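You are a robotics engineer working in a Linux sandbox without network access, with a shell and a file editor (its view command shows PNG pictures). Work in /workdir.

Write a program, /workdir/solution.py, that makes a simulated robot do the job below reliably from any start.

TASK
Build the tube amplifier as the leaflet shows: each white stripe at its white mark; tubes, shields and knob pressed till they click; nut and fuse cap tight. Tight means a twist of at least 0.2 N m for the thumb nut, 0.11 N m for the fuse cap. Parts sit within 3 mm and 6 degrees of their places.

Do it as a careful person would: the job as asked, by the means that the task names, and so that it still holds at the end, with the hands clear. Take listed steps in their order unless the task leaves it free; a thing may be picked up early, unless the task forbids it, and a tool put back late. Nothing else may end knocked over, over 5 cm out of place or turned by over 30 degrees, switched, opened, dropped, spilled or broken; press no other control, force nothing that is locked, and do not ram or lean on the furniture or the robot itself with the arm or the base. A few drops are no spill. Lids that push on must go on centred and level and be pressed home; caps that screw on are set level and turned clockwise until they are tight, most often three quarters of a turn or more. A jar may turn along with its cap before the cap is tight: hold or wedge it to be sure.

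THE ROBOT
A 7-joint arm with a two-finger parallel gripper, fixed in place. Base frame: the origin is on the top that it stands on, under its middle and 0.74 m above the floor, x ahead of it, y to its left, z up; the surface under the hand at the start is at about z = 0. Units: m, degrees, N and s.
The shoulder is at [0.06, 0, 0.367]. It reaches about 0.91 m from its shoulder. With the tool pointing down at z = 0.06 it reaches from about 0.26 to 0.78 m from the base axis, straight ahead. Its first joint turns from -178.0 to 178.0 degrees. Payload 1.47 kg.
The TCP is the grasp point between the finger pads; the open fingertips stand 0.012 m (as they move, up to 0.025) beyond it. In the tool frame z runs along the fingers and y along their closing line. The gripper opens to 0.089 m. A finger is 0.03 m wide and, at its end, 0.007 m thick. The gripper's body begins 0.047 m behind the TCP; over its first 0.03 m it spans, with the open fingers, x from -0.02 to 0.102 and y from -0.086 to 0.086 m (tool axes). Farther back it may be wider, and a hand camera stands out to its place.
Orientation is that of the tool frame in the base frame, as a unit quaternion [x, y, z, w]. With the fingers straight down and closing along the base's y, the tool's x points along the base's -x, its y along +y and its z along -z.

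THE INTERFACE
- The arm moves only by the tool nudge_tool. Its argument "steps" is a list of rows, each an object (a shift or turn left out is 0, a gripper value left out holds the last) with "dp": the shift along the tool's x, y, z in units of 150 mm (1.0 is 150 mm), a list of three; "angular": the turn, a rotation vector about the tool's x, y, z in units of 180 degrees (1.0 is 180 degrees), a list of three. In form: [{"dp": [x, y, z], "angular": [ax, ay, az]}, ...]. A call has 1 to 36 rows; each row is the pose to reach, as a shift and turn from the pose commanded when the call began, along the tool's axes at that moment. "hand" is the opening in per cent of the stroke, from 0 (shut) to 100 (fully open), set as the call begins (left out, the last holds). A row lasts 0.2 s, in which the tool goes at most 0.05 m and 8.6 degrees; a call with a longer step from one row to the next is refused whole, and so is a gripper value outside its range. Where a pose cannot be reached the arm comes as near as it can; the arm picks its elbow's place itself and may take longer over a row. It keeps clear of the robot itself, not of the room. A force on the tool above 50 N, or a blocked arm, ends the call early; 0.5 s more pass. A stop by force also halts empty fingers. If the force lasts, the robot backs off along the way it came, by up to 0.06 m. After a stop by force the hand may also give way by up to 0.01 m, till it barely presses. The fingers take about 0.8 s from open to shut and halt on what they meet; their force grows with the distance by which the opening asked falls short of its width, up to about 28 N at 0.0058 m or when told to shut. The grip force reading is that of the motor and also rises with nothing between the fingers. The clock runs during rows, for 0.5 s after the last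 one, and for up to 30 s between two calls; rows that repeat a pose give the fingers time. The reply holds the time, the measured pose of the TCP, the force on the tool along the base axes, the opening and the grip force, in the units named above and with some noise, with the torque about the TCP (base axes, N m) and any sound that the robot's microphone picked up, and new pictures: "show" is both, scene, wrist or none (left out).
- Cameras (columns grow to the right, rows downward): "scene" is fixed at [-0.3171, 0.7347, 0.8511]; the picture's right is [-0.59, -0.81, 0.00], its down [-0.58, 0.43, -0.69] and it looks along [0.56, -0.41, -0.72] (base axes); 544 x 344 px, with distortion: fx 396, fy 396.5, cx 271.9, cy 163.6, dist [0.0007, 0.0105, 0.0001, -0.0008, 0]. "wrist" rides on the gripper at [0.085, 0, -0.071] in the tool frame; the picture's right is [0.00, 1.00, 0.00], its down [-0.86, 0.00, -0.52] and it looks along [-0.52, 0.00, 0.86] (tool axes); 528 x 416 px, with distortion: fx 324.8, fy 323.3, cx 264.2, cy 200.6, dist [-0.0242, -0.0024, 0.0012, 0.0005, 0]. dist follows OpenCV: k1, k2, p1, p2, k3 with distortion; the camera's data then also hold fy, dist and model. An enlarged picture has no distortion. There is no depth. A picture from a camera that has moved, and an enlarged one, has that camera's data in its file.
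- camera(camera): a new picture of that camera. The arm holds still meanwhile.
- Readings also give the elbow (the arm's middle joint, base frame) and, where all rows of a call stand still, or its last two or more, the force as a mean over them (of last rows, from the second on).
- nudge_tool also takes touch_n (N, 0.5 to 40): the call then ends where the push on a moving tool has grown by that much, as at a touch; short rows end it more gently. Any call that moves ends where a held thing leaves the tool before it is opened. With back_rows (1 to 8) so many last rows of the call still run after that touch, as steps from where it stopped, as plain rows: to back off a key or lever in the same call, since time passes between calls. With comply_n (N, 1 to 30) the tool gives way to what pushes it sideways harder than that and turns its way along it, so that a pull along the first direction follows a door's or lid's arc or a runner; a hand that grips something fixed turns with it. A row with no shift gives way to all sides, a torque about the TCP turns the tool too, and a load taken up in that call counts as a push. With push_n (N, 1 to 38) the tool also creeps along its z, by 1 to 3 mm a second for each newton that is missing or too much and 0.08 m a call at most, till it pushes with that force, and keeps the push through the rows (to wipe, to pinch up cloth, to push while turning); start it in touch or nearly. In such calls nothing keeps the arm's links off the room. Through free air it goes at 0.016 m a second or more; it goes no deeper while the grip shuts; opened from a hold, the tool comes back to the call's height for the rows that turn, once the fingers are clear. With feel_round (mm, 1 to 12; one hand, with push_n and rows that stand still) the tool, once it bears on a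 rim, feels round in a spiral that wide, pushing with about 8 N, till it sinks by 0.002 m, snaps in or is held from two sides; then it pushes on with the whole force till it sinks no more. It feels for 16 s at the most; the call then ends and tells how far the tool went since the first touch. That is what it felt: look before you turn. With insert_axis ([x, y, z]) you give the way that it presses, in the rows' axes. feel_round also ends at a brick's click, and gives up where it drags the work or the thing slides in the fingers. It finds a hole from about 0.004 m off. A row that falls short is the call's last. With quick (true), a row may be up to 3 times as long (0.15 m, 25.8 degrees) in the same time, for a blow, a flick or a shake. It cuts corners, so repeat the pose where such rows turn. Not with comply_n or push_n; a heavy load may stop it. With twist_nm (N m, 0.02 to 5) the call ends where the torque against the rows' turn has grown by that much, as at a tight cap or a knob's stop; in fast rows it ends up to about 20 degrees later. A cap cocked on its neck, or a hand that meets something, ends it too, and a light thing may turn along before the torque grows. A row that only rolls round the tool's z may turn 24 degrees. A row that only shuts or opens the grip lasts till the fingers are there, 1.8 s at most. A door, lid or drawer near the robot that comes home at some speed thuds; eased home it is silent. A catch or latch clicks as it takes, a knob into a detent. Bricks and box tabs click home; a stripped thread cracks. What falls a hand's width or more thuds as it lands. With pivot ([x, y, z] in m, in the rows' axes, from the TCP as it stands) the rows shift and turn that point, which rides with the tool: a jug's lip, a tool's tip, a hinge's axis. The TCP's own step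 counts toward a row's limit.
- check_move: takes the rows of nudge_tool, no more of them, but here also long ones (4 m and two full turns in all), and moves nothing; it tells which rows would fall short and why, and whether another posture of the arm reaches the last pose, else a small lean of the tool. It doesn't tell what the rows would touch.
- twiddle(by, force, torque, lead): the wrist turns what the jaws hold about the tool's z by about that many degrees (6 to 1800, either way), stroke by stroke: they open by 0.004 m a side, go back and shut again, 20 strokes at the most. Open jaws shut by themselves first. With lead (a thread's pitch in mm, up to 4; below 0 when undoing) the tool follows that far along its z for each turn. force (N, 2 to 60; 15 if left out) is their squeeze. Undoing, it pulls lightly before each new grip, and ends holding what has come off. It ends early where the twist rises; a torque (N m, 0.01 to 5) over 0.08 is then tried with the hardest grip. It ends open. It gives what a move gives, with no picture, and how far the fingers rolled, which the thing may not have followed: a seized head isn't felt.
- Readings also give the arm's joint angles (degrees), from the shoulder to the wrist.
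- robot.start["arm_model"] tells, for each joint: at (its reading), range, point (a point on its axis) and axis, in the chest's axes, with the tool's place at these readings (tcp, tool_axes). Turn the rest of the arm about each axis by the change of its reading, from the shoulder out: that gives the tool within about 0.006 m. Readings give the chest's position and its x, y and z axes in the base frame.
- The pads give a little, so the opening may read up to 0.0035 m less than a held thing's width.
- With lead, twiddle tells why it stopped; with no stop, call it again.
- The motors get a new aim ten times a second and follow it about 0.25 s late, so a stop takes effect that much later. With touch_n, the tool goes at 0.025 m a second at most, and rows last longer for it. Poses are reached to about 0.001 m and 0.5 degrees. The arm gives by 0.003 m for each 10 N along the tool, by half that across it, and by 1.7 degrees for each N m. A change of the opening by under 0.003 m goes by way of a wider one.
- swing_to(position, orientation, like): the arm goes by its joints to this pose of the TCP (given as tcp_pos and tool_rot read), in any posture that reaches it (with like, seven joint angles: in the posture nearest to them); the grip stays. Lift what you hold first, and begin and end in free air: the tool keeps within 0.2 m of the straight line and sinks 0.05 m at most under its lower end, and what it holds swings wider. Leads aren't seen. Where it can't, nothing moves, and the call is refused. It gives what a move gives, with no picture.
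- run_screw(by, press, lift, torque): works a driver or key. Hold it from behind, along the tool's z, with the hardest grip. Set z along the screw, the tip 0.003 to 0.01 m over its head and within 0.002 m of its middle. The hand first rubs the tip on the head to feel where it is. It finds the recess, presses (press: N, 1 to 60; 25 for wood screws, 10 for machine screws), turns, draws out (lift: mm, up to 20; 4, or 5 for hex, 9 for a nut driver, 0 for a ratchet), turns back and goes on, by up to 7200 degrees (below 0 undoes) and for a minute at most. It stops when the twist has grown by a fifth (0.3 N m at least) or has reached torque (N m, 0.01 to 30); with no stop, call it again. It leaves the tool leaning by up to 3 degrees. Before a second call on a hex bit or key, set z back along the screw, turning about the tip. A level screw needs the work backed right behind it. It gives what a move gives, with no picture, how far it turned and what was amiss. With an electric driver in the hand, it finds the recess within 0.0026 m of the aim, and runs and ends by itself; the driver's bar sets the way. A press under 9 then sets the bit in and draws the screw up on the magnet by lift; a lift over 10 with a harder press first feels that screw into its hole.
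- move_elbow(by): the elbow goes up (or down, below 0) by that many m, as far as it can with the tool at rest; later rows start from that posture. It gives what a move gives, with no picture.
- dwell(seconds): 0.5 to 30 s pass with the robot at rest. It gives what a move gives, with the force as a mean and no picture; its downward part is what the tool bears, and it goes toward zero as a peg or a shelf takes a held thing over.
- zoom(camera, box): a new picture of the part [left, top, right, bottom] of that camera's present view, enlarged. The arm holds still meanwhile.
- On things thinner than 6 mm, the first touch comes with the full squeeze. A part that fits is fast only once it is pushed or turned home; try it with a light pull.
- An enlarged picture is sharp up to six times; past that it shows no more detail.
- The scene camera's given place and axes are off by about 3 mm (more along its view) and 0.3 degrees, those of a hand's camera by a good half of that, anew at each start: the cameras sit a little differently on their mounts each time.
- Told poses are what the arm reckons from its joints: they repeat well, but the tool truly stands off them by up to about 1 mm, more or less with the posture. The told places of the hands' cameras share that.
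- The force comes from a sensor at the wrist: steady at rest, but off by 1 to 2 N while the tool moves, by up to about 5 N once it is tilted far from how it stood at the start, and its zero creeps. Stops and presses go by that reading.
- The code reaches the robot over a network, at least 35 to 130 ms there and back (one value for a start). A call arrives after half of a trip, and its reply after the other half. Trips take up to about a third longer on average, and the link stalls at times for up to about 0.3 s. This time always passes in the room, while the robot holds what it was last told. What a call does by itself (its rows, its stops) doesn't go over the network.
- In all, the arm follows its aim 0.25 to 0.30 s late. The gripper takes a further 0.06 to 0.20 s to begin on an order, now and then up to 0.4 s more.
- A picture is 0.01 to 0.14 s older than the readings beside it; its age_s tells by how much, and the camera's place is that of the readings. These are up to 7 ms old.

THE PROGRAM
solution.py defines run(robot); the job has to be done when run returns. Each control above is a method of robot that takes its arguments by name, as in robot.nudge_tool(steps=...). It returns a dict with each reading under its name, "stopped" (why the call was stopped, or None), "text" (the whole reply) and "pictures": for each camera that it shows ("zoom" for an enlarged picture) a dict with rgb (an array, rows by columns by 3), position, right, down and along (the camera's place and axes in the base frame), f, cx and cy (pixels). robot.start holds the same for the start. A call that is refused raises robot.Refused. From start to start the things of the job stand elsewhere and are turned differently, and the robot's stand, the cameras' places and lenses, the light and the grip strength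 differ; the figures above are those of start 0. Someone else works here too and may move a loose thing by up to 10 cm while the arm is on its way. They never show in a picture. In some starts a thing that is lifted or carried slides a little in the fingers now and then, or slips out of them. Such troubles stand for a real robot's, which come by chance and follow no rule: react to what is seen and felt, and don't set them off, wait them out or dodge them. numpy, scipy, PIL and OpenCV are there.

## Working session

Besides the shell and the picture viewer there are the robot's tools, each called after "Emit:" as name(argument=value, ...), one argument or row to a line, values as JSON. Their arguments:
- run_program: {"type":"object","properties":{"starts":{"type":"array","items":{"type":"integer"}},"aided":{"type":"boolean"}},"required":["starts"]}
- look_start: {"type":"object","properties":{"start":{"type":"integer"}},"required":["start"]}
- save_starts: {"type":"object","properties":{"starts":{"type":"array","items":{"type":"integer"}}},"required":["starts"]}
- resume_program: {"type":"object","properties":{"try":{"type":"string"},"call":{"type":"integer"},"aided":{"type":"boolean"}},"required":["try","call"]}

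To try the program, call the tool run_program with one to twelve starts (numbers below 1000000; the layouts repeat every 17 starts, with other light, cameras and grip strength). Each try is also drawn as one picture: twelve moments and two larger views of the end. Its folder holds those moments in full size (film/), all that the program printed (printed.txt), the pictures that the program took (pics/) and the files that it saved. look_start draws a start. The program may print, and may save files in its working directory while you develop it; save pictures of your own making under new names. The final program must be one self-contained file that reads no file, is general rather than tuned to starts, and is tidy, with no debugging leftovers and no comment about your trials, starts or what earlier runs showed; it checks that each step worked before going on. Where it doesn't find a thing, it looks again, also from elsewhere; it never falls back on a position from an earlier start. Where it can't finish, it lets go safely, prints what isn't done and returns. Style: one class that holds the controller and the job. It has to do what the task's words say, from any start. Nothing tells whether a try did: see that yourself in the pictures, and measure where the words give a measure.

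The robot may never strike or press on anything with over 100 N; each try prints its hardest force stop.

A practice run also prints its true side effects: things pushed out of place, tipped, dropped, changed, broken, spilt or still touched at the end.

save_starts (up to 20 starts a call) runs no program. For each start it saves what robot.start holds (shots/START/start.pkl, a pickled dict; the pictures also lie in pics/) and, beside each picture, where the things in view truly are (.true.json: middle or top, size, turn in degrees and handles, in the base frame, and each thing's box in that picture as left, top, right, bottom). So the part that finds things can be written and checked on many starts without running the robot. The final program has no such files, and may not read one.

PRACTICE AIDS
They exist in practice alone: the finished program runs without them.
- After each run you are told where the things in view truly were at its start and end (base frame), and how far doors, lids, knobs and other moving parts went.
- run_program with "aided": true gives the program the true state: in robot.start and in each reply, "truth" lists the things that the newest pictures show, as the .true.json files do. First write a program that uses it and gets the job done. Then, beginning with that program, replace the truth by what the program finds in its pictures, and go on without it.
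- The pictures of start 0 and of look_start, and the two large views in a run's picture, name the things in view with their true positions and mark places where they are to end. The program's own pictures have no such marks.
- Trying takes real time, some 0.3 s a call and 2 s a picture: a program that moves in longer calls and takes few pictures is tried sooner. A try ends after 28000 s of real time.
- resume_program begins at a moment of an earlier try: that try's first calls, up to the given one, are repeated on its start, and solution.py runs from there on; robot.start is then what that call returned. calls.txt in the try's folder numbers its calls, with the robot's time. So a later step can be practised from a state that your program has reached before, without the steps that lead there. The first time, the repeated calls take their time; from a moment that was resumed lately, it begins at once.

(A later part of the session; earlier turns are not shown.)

```bash
cd /workdir && c() { sed -E 's/the force on the tool changed by as much as was asked; the commanded pose now lies on the row.s line[^"]*//' | cut -c1-215; }; grep -B22 -m1 "MOVED tall tube" runs/016_start39/log.txt | c; echo; grep -B9 "^tall tube: it slipped" runs/016_start32/log.txt | c; echo; grep -B6 -E "^(tall tube|shield): it slipped" runs/016_start43/log.txt | c; echo;  grep -B6 -E "^knob: it slipped" runs/016_start37/log.txt | c
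```

```text
3731 set_aside/take/check_place zoom
3732 require_reach/can_follow/ask check ['every row is in reach']
3733 set_aside/take/grasp 2  t4190 p 740.2 167.2 76.3 F 2.2 -1.7 -0.3 Mz -0.02 o48.0 q 11 67 5 54 -5 59 -5 
3734 set_aside/take/grasp 10 {'touch_n': 5} t4192 p 739.8 166.1 29.0 F 2.1 -1.6 -0.5 Mz -0.02 o48.0 q 12 74 5 50 -6 57 -5 
3735 take/grasp/fingers 1 {'hand': 0.0} t4194 p 739.8 166.1 28.9 F 2.4 -1.6 0.0 Mz -0.01 o34.4 q 12 74 5 50 -6 57 -5 
3736 fit/set_aside/take 3  t4195 p 740.3 166.0 49.1 F 2.5 -1.7 -0.9 Mz -0.02 o34.4 q 11 71 5 51 -6 58 -5 
3737 fit/set_aside/take 3  t4197 p 739.3 166.4 118.5 F 2.9 -1.3 -0.4 Mz -0.03 o34.4 q 11 63 5 55 -5 63 -5 
3738 set_aside/put_down/travel 5  t4199 p 583.6 128.5 219.6 F 2.2 -1.4 -1.0 Mz -0.02 o34.4 q 8 20 7 109 -3 51 -5 
3739 put_down/travel/swing swing_to REFUSED it found no way there; nothing moved
3740 set_aside/put_down/travel 22  t4204 p 323.6 417.6 139.5 F 2.5 -1.7 -0.6 Mz -0.07 o34.4 q 90 66 -7 80 -56 106 148 
3741 set_aside/put_down/check_grip zoom
grip [{'name': 'tall vacuum tube', 'centre': [0.332, 0.41, 0.139], 'size': [0.036, 0.036, 0.101], 'yaw': 125.0, 'tilt': 0, 'foot_top_z': [0.089, 0.19]}] [0.3327 0.41   0.14  ]
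3742 require_reach/can_follow/ask check ['every row is in reach']
3743 fit/set_aside/put_down 3  t4205 p 322.3 419.3 66.2 F 2.7 -1.1 -0.4 Mz -0.14 o34.4 q 89 78 -7 69 -54 105 150 
3744 fit/set_aside/put_down 1  t4206 p 323.5 418.7 55.7 F 2.9 -1.3 -0.2 Mz -0.14 o34.4 q 89 80 -7 67 -54 105 149 
3745 fit/set_aside/put_down 9 {'touch_n': 2.5} t4208 p 323.3 418.3 51.0 F 2.3 -2.0 0.2 Mz -0.01 o34.4 q 89 81 -7 66 -54 105 149 ["stopped in row 6: "]
3746 put_down/let_go/fingers 1 {'hand': 53.93} t4209 p 323.3 418.3 50.9 F 2.3 -1.3 0.2 Mz -0.08 o48.4 q 89 81 -7 66 -54 105 149 
3747 set_aside/put_down/let_go 4  t4211 p 323.3 418.6 120.4 F 2.7 -1.8 -0.6 Mz -0.08 o48.4 q 90 69 -7 77 -55 105 148 
3748 inspect/look_at/travel 3 {'hand': 78.65} t4212 p 323.3 418.3 220.9 F 2.5 -1.8 -0.2 Mz -0.06 o70.4 q 91 54 -8 87 -57 107 143 
3749 look_at/travel/swing 0 {'position': [0.3434946648402349, 0.3995455602226724, 0.22062872792144317], 'like': [54.628403342268314, 11.5314614101965, 0.014745059380970815, 121.290679705949, -0.0040187555557622545, 
3750 inspect/look_at/travel 2  t4215 p 343.8 399.6 140.7 F 2.6 -0.8 -0.2 Mz -0.01 o70.4 q 56 21 -1 124 1 35 99 
3751 fit/inspect zoom
MOVED tall tube [0.3324 0.4106 0.0505] [0.265 0.449 0.017]

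1150 set_aside/take/check_place zoom
1151 require_reach/can_follow/ask check ['every row is in reach']
1152 set_aside/take/grasp 2  t1405 p 95.1 296.1 75.6 F 0.0 0.7 0.1 Mz -0.01 o47.5 q 80 8 2 163 -4 9 3 
1153 set_aside/take/grasp 10 {'touch_n': 5} t1408 p 94.0 296.4 29.3 F 0.1 0.4 0.1 Mz -0.01 o47.5 q 83 21 -1 160 -6 -2 5 
1154 take/grasp/fingers 1 {'hand': 0.0} t1409 p 93.8 295.7 29.6 F 0.0 0.3 -0.2 Mz -0.02 o34.7 q 82 21 0 160 -6 -2 5 
1155 fit/set_aside/take 5  t1411 p 93.6 310.7 49.6 F -0.1 0.3 -0.5 Mz -0.02 o34.7 q 80 17 2 159 -6 4 5 
1156 fit/set_aside/take 3  t1412 p 93.6 310.2 119.5 F -0.3 0.2 -0.6 Mz -0.01 o34.7 q 81 -1 3 161 1 20 0 
1157 set_aside/put_down/travel 3  t1414 p 93.9 311.5 199.9 F -0.2 0.5 -0.5 Mz 0.0 o34.3 q 80 -18 4 158 2 39 -1 
1158 put_down/travel/swing 0 {'position': [0.37933939346343315, 0.07340952129336879, 0.20009330015644453], 'like': [12.916629162327752, -14.904972263697232, -0.04233814583687945, 155.71750530132073, 0.21858469761441
tall tube: it slipped out of the fingers

1290 require_reach/can_follow/ask check ['every row is in reach']
1291 set_aside/take/grasp 2  t1560 p -243.9 -219.3 80.9 F -0.6 0.6 -0.5 Mz 0.02 o48.4 q -116 18 -32 150 109 32 -7 
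1292 set_aside/take/grasp 10 {'touch_n': 5} t1563 p -258.9 -225.4 39.0 F -0.4 0.6 -0.5 Mz 0.0 o48.4 q -117 30 -31 144 116 38 -12 
1293 take/grasp/fingers 1 {'hand': 0.0} t1564 p -258.9 -225.6 39.1 F -0.7 0.1 -0.6 Mz -0.02 o34.0 q -117 30 -31 144 116 38 -12 
1294 fit/set_aside/take 3  t1566 p -253.1 -222.7 57.2 F -0.5 0.1 -1.1 Mz -0.01 o34.0 q -116 25 -32 146 113 35 -10 
1295 fit/set_aside/take 3  t1567 p -230.3 -213.5 124.1 F -0.8 0.3 -0.1 Mz 0.03 o0.0 q -112 4 -35 156 99 24 2 
tall tube: it slipped out of the fingers
--
1412 require_reach/can_follow/ask check ['every row is in reach']
1413 fit/take/grasp 2  t1710 p 573.6 154.4 115.7 F -0.7 0.6 -0.7 Mz -0.02 o50.8 q 16 41 0 93 1 62 3 
1414 fit/take/grasp 9 {'touch_n': 5} t1712 p 573.1 154.2 75.0 F -0.7 0.6 -0.4 Mz -0.02 o50.8 q 16 45 0 93 1 58 3 
1415 take/grasp/fingers 1 {'hand': 0.0} t1714 p 573.1 154.3 75.2 F -0.8 0.9 -0.2 Mz -0.01 o38.8 q 16 45 0 93 1 58 3 
1416 fit/take 3  t1715 p 572.9 154.0 94.8 F -0.5 0.4 -1.1 Mz -0.03 o38.8 q 16 43 0 94 1 60 3 
1417 fit/take 3  t1716 p 572.7 154.6 166.1 F -0.3 1.1 -0.7 Mz -0.01 o0.0 q 16 36 0 93 1 68 3 
shield: it slipped out of the fingers

1217 set_aside/take/grasp 3  t1484 p 195.1 -500.1 52.6 F -0.4 -0.1 0.0 Mz -0.02 o43.1 q -70 37 -4 116 6 27 11 
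1218 set_aside/take/grasp 5 {'touch_n': 5} t1485 p 195.2 -499.8 28.6 F -0.1 -0.4 0.1 Mz -0.01 o43.1 q -70 41 -4 115 6 24 11 
1219 take/grasp/fingers 1 {'hand': 0.0} t1487 p 195.2 -500.0 28.6 F -0.3 -0.2 0.1 Mz -0.01 o30.7 q -71 41 -4 115 6 24 10 
1220 fit/set_aside/take 3  t1488 p 195.4 -500.0 49.1 F -0.3 -0.2 -0.1 Mz -0.02 o30.7 q -70 38 -4 116 6 27 11 
1221 fit/set_aside/take 3  t1490 p 194.7 -499.3 118.0 F -0.3 -0.3 -0.1 Mz -0.01 o30.7 q -71 28 -4 118 4 35 12 
1222 put_down/travel/swing 0 {'position': [0.1948355911507711, -0.4992123195263877, 0.1186], 'like': [-74.91099177827874, 27.523946304780196, 0.02610149263861672, 117.6678859039265, -0.021130614621597488, 34.8081720
knob: it slipped out of the fingers
```

```bash
cd /workdir; ls; wc -l src/*.py dev/*; cat dev/mk.sh
```

```text
__pycache__
dev
pics
runs
shots
solution.py
src
start0
  364 src/a_geometry.py
   71 src/b_vision.py
  558 src/c_builder.py
   74 src/y_aided.py
   40 src/z_log.py
   29 dev/cam.py
   31 dev/e1.py
   35 dev/e2.py
   15 dev/e3.py
   48 dev/e4.py
   16 dev/e5.py
   22 dev/e6.py
   41 dev/kin.py
   66 dev/kin_exp.py
   45 dev/lib0.py
    1 dev/mall.sh
    2 dev/mk.sh
   61 dev/mock.py
   22 dev/mont.py
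   17 dev/ov.py
   15 dev/ov2.py
   14 dev/t1.py
   27 dev/t2.py
   13 dev/t3.py
   23 dev/t4.py
   10 dev/t5.py
   14 dev/t6.py
   18 dev/t7.py
   16 dev/t8.py
    3 dev/tables.pkl
    2 dev/tri.pkl
   32 dev/tri.py
    7 dev/truth.py
    4 dev/world.py
 1756 total
#!/bin/bash
cd /workdir/src; f="a_geometry.py b_vision.py c_builder.py"; for x in "$@"; do f="$f $x"; done; cat $f > /workdir/solution.py; python3 -m py_compile /workdir/solution.py && wc -l /workdir/solution.py
```

```bash
cd /workdir; cat src/a_geometry.py src/b_vision.py
```

```text
"""Build the tube amplifier: cover, thumb nut, fuse, fuse cap, knob, tubes and shields.

Things are found by fitting their edges to the pictures. Grasps and routes are chosen with a
sphere model of the arm. Poses are 4 x 4 frames; lengths are in metres, angles in degrees.
A part's frame lies at its foot, with z along its axis and x toward its white stripe.
"""
import itertools
from types import SimpleNamespace as Record

import cv2
import numpy as np
from scipy.spatial.transform import Rotation

SHOULDER = np.array([.06, 0, .367])
UP = np.array([0, 0, 1.])
STROKE = .089
PLAY = .012
LOOKING = .07
HOVER = .09
TABLE = (.98, .82)

# width: between the pads; tips: fingertip height over the foot; mounts: places on the deck;
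# mouth and home: height of the foot where it first meets its mount, and when seated;
# repeat: the turn after which the part fits again (0: any).
PARTS = {
    'cover': Record(width=.056, depth=.070, height=.058, tips=.030, repeat=180,
                    mounts=[(.0837, .036)], mouth=.104, home=.050),
    'thumb nut': Record(width=.027, height=.014, tips=.003, repeat=0, tight=.2, pitch=.0015,
                        mounts=[(.0837, .036)], mouth=.119, home=.108),
    'fuse': Record(width=.006, height=.032, tips=.020, repeat=0,
                   mounts=[(.0477, -.0458)], mouth=.068, home=.052),
    'fuse cap': Record(width=.026, height=.025, tips=.009, repeat=0, tight=.11, pitch=.002,
                       mounts=[(.0477, -.0458)], mouth=.0696, home=.0625),
    'knob': Record(width=.031, height=.018, tips=.004, repeat=360, mark=90, clicks=True,
                   mounts=[(.106, -.0455)], mouth=.064, home=.053),
    'tall tube': Record(width=.036, height=.101, tips=.056, repeat=360, mark=-90, clicks=True,
                        mounts=[(-.014, .042), (-.0865, .042)], mouth=.063, home=.0515),
    'short tube': Record(width=.031, height=.073, tips=.038, repeat=360, mark=-90, clicks=True,
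                         mounts=[(-.014, -.036), (-.0865, -.036)], mouth=.063, home=.0515),
    'shield': Record(width=.039, height=.078, tips=.048, repeat=0, clicks=True,
                     mounts=[(-.014, -.036), (-.0865, -.036)], mouth=.1245, home=.050),
}
TRANSFORMER = Record(width=.063, depth=.048, height=.104, tips=.08)


# ---------------------------------------------------------------- frames

def turn(axis, degrees):
    """A turn about 'x', 'y' or 'z'. An array of angles gives a stack of frames."""
    angle = np.radians(degrees)
    frame = np.zeros(np.shape(angle) + (4, 4)) + np.eye(4)
    i, j = {'x': (1, 2), 'y': (2, 0), 'z': (0, 1)}[axis]
    frame[..., i, i] = frame[..., j, j] = np.cos(angle)
    frame[..., j, i], frame[..., i, j] = np.sin(angle), -np.sin(angle)
    return frame


def shift(x=0, y=0, z=0):
    offset = np.stack(np.broadcast_arrays(x, y, z), -1)
    frame = np.zeros(offset.shape[:-1] + (4, 4)) + np.eye(4)
    frame[..., :3, 3] = offset
    return frame


def spin(vector):
    """The frame of a rotation vector in radians."""
    frame = np.zeros(np.shape(vector)[:-1] + (4, 4)) + np.eye(4)
    frame[..., :3, :3] = Rotation.from_rotvec(vector).as_matrix()
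    return frame


def rotation_vector(frame):
    return Rotation.from_matrix(frame[..., :3, :3]).as_rotvec()


def moved(frame, offset):
    """The frame shifted along the base axes."""
    return shift(*np.moveaxis(np.asarray(offset), -1, 0)) @ frame


def inverse(frame):
    return np.linalg.inv(frame)


def apply(frame, points):
    return np.asarray(points) @ np.swapaxes(frame[..., :3, :3], -1, -2) + frame[..., None, :3, 3]


def length(vectors):
    return np.linalg.norm(vectors, axis=-1)


def unit(vectors):
    return vectors / (length(vectors)[..., None] + 1e-12)


def dot(a, b):
    return (a * b).sum(-1)


def heading(vectors):
    return np.degrees(np.arctan2(vectors[..., 1], vectors[..., 0]))


def wrap(degrees):
    return (degrees + 180) % 360 - 180


def is_upright(frame):
    return frame[2, 2] > .7


def middle(thing):
    height = PARTS[thing.kind].height if thing.kind in PARTS else .018
    return apply(thing.frame, [height / 2 * UP])[0]


def apart(first, second):
    """How far the points of a hand-sized thing lie apart between two frames."""
    probes = [[0, 0, 0], [0, 0, .06], [.04, 0, 0]]
    return length(apply(first, probes) - apply(second, probes)).max()


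def line(start, goal, count=30):
    """Frames from start to goal along a straight line, turning evenly."""
    share = np.linspace(0, 1, count)[:, None]
    frames = start @ spin(share * rotation_vector(inverse(start) @ goal))
    frames[:, :3, 3] = start[:3, 3] + share * (goal - start)[:3, 3]
    return frames


# ---------------------------------------------------------------- solids and the arm's model

def prism(frame, size_x, size_y, low, high, corner=0., margin=.012):
    """An upright solid in `frame`; `margin` is the room that the arm likes to leave round it."""
    return Record(into=inverse(frame @ shift(z=(low + high) / 2)), corner=corner, margin=margin,
                  half=np.array([size_x / 2 - corner, size_y / 2 - corner, (high - low) / 2]))


def cylinder(frame, width, low, high, margin=.012):
    return prism(frame, width, width, low, high, width / 2, margin)


def distance(points, solid):
    """Signed distance of points from a solid."""
    x, y, z = np.moveaxis(np.abs(apply(solid.into, points)) - solid.half, -1, 0)
    flat = np.hypot(np.maximum(x, 0), np.maximum(y, 0)) + np.minimum(np.maximum(x, y), 0)
    flat -= solid.corner
    return np.hypot(np.maximum(flat, 0), np.maximum(z, 0)) + np.minimum(np.maximum(flat, z), 0)


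def solid_of(thing):
    if thing.kind in ('block', 'holder'):
        size, height = {'block': (.044, .014), 'holder': (.124, .018)}[thing.kind]
        return prism(thing.frame, size, size, 0, height, margin=.004)
    spec = PARTS[thing.kind]
    if thing.kind == 'cover':
        return prism(thing.frame, spec.width, spec.depth, 0, spec.height)
    return cylinder(thing.frame, spec.width, 0, spec.height)


def chassis_solids(chassis):
    stud = chassis @ shift(.0837, .036)
    core = [prism(stud, .048, .063, 0, .104, margin=.002), cylinder(stud, .006, 0, .119, .002)]
    for solid in core:
        solid.transformer = True
    return [prism(chassis, .294, .164, 0, .051, margin=.003)] + core


def mount_frame(chassis, spec, mount):
    return chassis @ shift(*mount, spec.home) @ turn('z', getattr(spec, 'mark', 0))


def percent(opening):
    return float(np.clip(100 * opening / STROKE, 0, 100))


def fingertip(opening):
    """How far the fingertips stand beyond the TCP."""
    return np.sqrt(.055 ** 2 - (opening / 2 - .009) ** 2) - .0299


def hand_spheres(opening):
    """The hand as rows of x, y, z and radius in the tool frame."""
    tip, inner = fingertip(opening), opening / 2
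    spheres = [(-.04, 0, -.095, .018), (-.04, 0, -.122, .018), (.091, 0, -.078, .022),
               (.091, 0, -.097, .022), (.05, 0, -.125, .014), (.07, 0, -.11, .014),
               (0, 0, -.072, .025), (0, 0, -.17, .045), (0, 0, -.21, .045), (0, 0, -.25, .05)]
    for side in (-1, 1):
        for back, thick in ((0, .007), (.01, .008), (.02, .013), (.03, .015), (.04, .018),
                            (.05, .026), (.061, .034)):
            spheres += [(x, side * (inner + thick), tip - back, 0) for x in (-.015, 0, .015)]
        spheres += [(x, side * inner, tip - back, 0) for x in (-.015, .015) for back in (0, .02)]
        spheres += [(0, side * (inner + .031), z, .016) for z in (-.057, -.08)]
        spheres += [(0, side * .03, -.072, .025), (0, side * .016, -.105, .038),
                    (0, side * .016, -.135, .038)]
    return np.array(spheres)


def laden_spheres(spec, grip):
    """The hand with a part in it; `grip` is the part's frame in the tool frame."""
    if hasattr(spec, 'depth'):
        rim = [(x * spec.width / 2, y * spec.depth / 2) for x in (-1, 0, 1) for y in (-1, 0, 1)]
    else:
        rim = spec.width / 2 * turn('z', np.arange(0, 360, 45))[:, :2, 0]
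    points = [(x, y, z) for x, y in rim for z in np.linspace(0, spec.height, 4)]
    return np.vstack([hand_spheres(spec.width), np.c_[apply(grip, points), np.zeros(len(points))]])


def forward(joints):
    """The tool's frames for a stack of joint angles."""
    frame = shift(*SHOULDER)
    links = [(0, 0), (0, 0), (0, 0), (.0525, .293), (-.0775, .3425), (0, 0), (-.076, .247)]
    for (x, z), axis, angle in zip(links, 'zyzyzyz', joints.T):
        frame = frame @ shift(x, 0, z) @ turn(axis, angle)
    return frame @ turn('z', 180)


def joints_for(tool):
    """Joint angles that bring the tool to this frame with the elbow up."""
    bearing = heading(tool[:3, 3] - SHOULDER)
    joints = np.array([bearing, 0, 0, 130, 0, 50, wrap(bearing - heading(tool[:3, 0]))])
    trials = np.diag([1, 1, .3, 1, 1, 1, 1])
    for _ in range(16):
        tools = forward(np.vstack([joints, joints + trials]))
        errors = np.c_[(tool - tools)[:, :3, 3], .25 * rotation_vector(tool @ inverse(tools))]
        slopes = errors[0] - errors[1:]
        step = slopes @ np.linalg.solve(slopes.T @ slopes + 1e-7 * np.eye(6), errors[0]) @ trials
        joints = joints + step / max(1, np.abs(step).max() / 25)
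    return wrap(joints + [0, 0, 0, -90, 0, 0, 0]) + [0, 0, 0, 90, 0, 0, 0]


def arm_posture(tools):
    """The elbow-up posture for a stack of tool frames: its strain and the links' spheres."""
    axis = tools[:, :3, 2]
    flange = tools[:, :3, 3] - .247 * axis - SHOULDER
    upper, fore = np.hypot(.0525, .293), np.hypot(.0775, .3425)
    hinge = unit(np.cross(UP, flange))
    for _ in range(10):
        wrist = flange + .076 * unit(np.cross(hinge, axis))
        side, span = unit(np.cross(UP, wrist)), length(wrist)
        outward = np.cross(side, UP)
        fold = np.arccos(np.clip((span ** 2 - upper ** 2 - fore ** 2) / (2 * upper * fore), -1, 1))
        pitch = (np.arctan2(dot(wrist, outward), wrist[:, 2])
                 - np.arctan2(fore * np.sin(fold), upper + fore * np.cos(fold)))
        slope = (pitch + fold + np.arctan2(.0775, .3425))[:, None]
        forearm = np.sin(slope) * outward + np.cos(slope) * UP
        hinge = unit(hinge + unit(np.cross(forearm, axis) + .45 * side))
    elbow = upper * (np.sin(pitch)[:, None] * outward + np.cos(pitch)[:, None] * UP)
    bend = np.degrees(fold) + 22.9
    twist = np.degrees(np.arccos(np.clip(dot(hinge, side), -1, 1)))
    roll = np.degrees(np.arccos(np.clip(-dot(hinge, tools[:, :3, 1]), -1, 1)))
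    strain = (twist / 70) ** 2
    for value, easy, limit in ((bend, 162, 177), (-bend, -65, -40), (twist, 80, 115),
                               (roll, 145, 169), (-length(wrist[:, :2]), -.11, -.06)):
        share = np.maximum(value - easy, 0) / (limit - easy)
        strain = strain + np.where(share < 1, 3 * share ** 2, np.inf)
    links = [(wrist, .05), ((wrist + flange) / 2, .055), (elbow, .07), (elbow - .06 * side, .06)]
    links += [(wrist - back * forearm - aside * hinge, .045) for back, aside in
              ((0, .055), (.06, .06), (.12, .04), (.18, 0), (.25, 0), (.32, 0))]
    trunk = [(0 * side, .062), (.06 * side, .06), (.3 * elbow + .04 * side, .055),
             (.6 * elbow, .055)]

    def stack(spheres):
        return np.stack([c for c, _ in spheres], 1) + SHOULDER, np.array([r for _, r in spheres])

    return strain, stack(links), stack(trunk)


def risk(tools, spheres, solids, most_strain=np.inf):
    """What it costs to hold the tool at each of these frames; infinite where it cannot be."""
    shape, tools = tools.shape[:-2], tools.reshape(-1, 4, 4)
    strain, (links, link_radii), (trunk, trunk_radii) = arm_posture(tools)
    hand = apply(tools, spheres[:, :3])
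    big = (spheres[:, 3] > 0) | (spheres[:, 2] > .025)

    def penalty(gap, margin):
        return np.where(gap > .0015, 6 * np.maximum(1 - gap / margin, 0) ** 2, np.inf)

    # The arm can turn its elbow aside for its own pole, so that only counts as strain.
    strain += 6 * np.clip(.4 - (distance(links, POLE) - link_radii).min(1) / .05, 0, None) ** 2
    gaps = length(hand[:, big, None] - trunk[:, None]) - spheres[big, 3, None] - trunk_radii
    cost = np.minimum(strain, most_strain) + penalty(gaps.min((1, 2)) - .005, .02)
    for solid in solids:
        near = np.isfinite(cost) & (distance(tools[:, :3, 3], solid) < .35)
        gap = (distance(hand[near], solid) - spheres[:, 3]).min(1, initial=1)
        cost[near] += penalty(gap, solid.margin)
        if solid.into is not POLE.into:
            cost += penalty((distance(links, solid) - link_radii).min(1), .04)
    return cost.reshape(shape)


def way_out(tools):
    """The steepest way up that keeps a part between the open pads."""
    closing = tools[..., :3, 1]
    return unit(UP - closing * closing[..., 2:])


def grasp_options(spec, frame):
    """Tool frames in the part's frame, by yaw and by style, and what each of them costs."""
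    yaws = np.arange(0, 360, 90 if hasattr(spec, 'depth') else 10)
    if is_upright(frame):
        tilts = np.array([0, 8, -8, 16, -16, 25, -25, 35, -35])
        angles = np.radians(np.abs(tilts))
        heights, bites = spec.tips + .012 * np.cos(angles) + .015 * np.sin(angles), .012
        costs = (tilts / 16) ** 2
    else:
        slants = np.array([45, 55, 65, 78, 90, 105, 120])
        tilts, shares, bites = map(np.ravel, np.meshgrid(np.r_[slants, -slants],
                                                         (.68, .5, .32), (.012, .005)))
        heights = shares * spec.height
        costs = (tilts / 70) ** 2 + 3 * (.68 - shares) + 2 * (bites < .01)
    grasps = (turn('z', yaws)[:, None] @ shift(z=heights) @ turn('x', 180) @ turn('y', tilts)
              @ shift(z=bites - fingertip(spec.width)))
    tools, hand = frame @ grasps, hand_spheres(spec.width + PLAY)
    tips = np.vstack([hand, hand_spheres(spec.width)])
    lift = np.maximum(.003 - apply(tools, tips[tips[:, 2] > .01, :3])[..., 2].min(-1), 0)
    grasps = inverse(frame) @ moved(tools, lift[..., None] * way_out(tools))
    body = hand[hand[:, 3] > 0]
    room = distance(apply(grasps, body[:, :3]), cylinder(np.eye(4), spec.width, 0, spec.height))
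    good = ((room - body[:, 3]).min(-1) > .003) & (lift < bites - .003 + .25 * bites)
    good &= (tools[..., 2, 2] < -.6) & (np.abs(tools[..., 2, 1]) < .55)
    return yaws, grasps, np.where(good, costs + 12 * tools[..., 2, 1] ** 2, np.inf)


def station_risk(tools, spec, solids, rise, costs=0.):
    """Adds the risk of coming down to a part, or leaving it, at each of these tool frames."""
    worst = np.where(np.isfinite(costs), np.zeros(tools.shape[:-2]), np.inf)
    for height, play in ((0, PLAY), (0, 0), (.015, PLAY), (.035, PLAY), (.06, PLAY), (rise, PLAY)):
        left = np.isfinite(worst)
        if left.any():
            raised = moved(tools[left], height * way_out(tools[left]))
            worst[left] = np.maximum(worst[left],
                                     risk(raised, hand_spheres(spec.width + play), solids))
    return costs + worst


def stroke_cost(costs):
    """What screwing adds at each yaw: it needs a wide free run, most of it still ahead."""
    free = costs < costs.min(0) + 4
    ahead, behind = (np.cumprod([np.roll(free, sense * k, 0) for k in range(33)], 0).sum(0) * 10
                     for sense in (1, -1))
    return 300 / np.clip(ahead + behind - 20, 1, 320) + 60 / (ahead + 1)


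def mounting_cost(chassis):
    """How awkward the whole job is with the chassis standing at this frame."""
    total, solids = 0, STAND + chassis_solids(chassis)
    for kind, spec in PARTS.items():
        for mount in spec.mounts:
            target = mount_frame(chassis, spec, mount)
            _, grasps, costs = grasp_options(spec, target)
            costs = station_risk(target @ grasps, spec, solids, spec.mouth - spec.home + .06, costs)
            if hasattr(spec, 'tight'):
                costs += stroke_cost(costs)
            total += min(costs.min(), 40) ** 2 / 8
            solids = solids + [solid_of(Record(kind=kind, frame=target))] * (kind != 'fuse') * (
                kind != 'short tube')
    return total


POLE = cylinder(shift(-.095, .17), .075, .1, 2, margin=.03)
STAND = [POLE, prism(shift(.0025, .0485), .283, .361, .06, .104, margin=.015),
         cylinder(shift(.06), .14, 0, .115), cylinder(shift(.06), .11, .1, .33, margin=.02)]


# ---------------------------------------------------------------- pictures

CAMERA = shift(.085, 0, -.071) @ turn('y', -31.17) @ turn('z', 90)


def project(view, points):
    """Pixel places of points, and their depths."""
    x, y, depth = np.moveaxis(apply(view.into, points), -1, 0)
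    depth = np.maximum(depth, 1e-3)
    return np.stack([x, y], -1) / depth[..., None] * view.focal + view.centre, depth


def sample(image, pixels, outside=0.):
    """The image's values at these pixel places."""
    flat = pixels.reshape(-1, 2).astype(np.float32)
    grid = np.resize(flat, (len(flat) // 1000 + 1, 1000, 2))
    values = cv2.remap(image, grid, None, cv2.INTER_LINEAR, borderValue=(outside,) * 4)
    values = values.reshape((-1,) + image.shape[2:])[:len(flat)]
    return values.reshape(pixels.shape[:-1] + image.shape[2:])


def make_view(picture):
    """A picture without distortion, with its camera's frame."""
    focal = np.array([picture['f'], picture.get('fy', picture['f'])])
    centre = np.array([picture['cx'], picture['cy']])
    rgb = np.asarray(picture['rgb'], np.float32)
    if picture.get('dist') is not None:
        matrix = np.array([[focal[0], 0, centre[0]], [0, focal[1], centre[1]], [0, 0, 1]])
        rgb = cv2.undistort(rgb, matrix, np.array(picture['dist'], float))
    frame = shift(*picture['position'])
    frame[:3, :3] = Rotation.from_matrix(
        np.column_stack([picture[key] for key in ('right', 'down', 'along')])).as_matrix()
    return Record(rgb=rgb, told=frame, frame=frame, into=inverse(frame), focal=focal,
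                  centre=centre, size=np.array(rgb.shape[1::-1]), hand=[])


def blocked(points, eye, solids):
    """Which points are hidden from the eye."""
    steps = np.geomspace(.002, .3, 36)[:, None, None]
    way = eye - points
    rays = points + np.minimum(steps, length(way)[:, None] - .03) * unit(way)
    hidden = np.zeros(len(points), bool)
    for solid in solids:
        hidden |= (distance(rays, solid) < -.0005).any(0)
    return hidden


def find_table(views, chassis):
    """The frame of the table top, which carries the chassis near its middle."""
    step = .005
    ticks = np.arange(-120, 121) * step
    grid = np.stack([*np.meshgrid(ticks, ticks), np.zeros((len(ticks),) * 2)], -1)
    warmth = [cv2.GaussianBlur(view.rgb @ np.float32([1, 1, -2]), (0, 0), 1) for view in views]
    best = (-np.inf, None)
    for yaw in range(-36, 37):
        frame, profiles = chassis @ turn('z', yaw), np.zeros((2, len(ticks) - 4))
        for view, image in zip(views, warmth):
            top = sample(image, project(view, apply(frame, grid))[0], np.nan)
            for profile, part in zip(profiles, (top, top.T)):
                profile += np.nan_to_num(part[:, :-4] - part[:, 4:]).clip(-30, 30).sum(0)
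        score, middle = 0, []
        for profile, size in zip(profiles, TABLE):
            span = round(size / step)
            centres = ticks[2:-2 - span] + size / 2
            fit = np.where(np.abs(centres) < .1, profile[span:] - profile[:-span], -np.inf)
            score += fit.max()
            middle.append(centres[fit.argmax()])
        best = max(best, (score, frame @ shift(*middle)), key=lambda entry: entry[0])
    return best[1]
```

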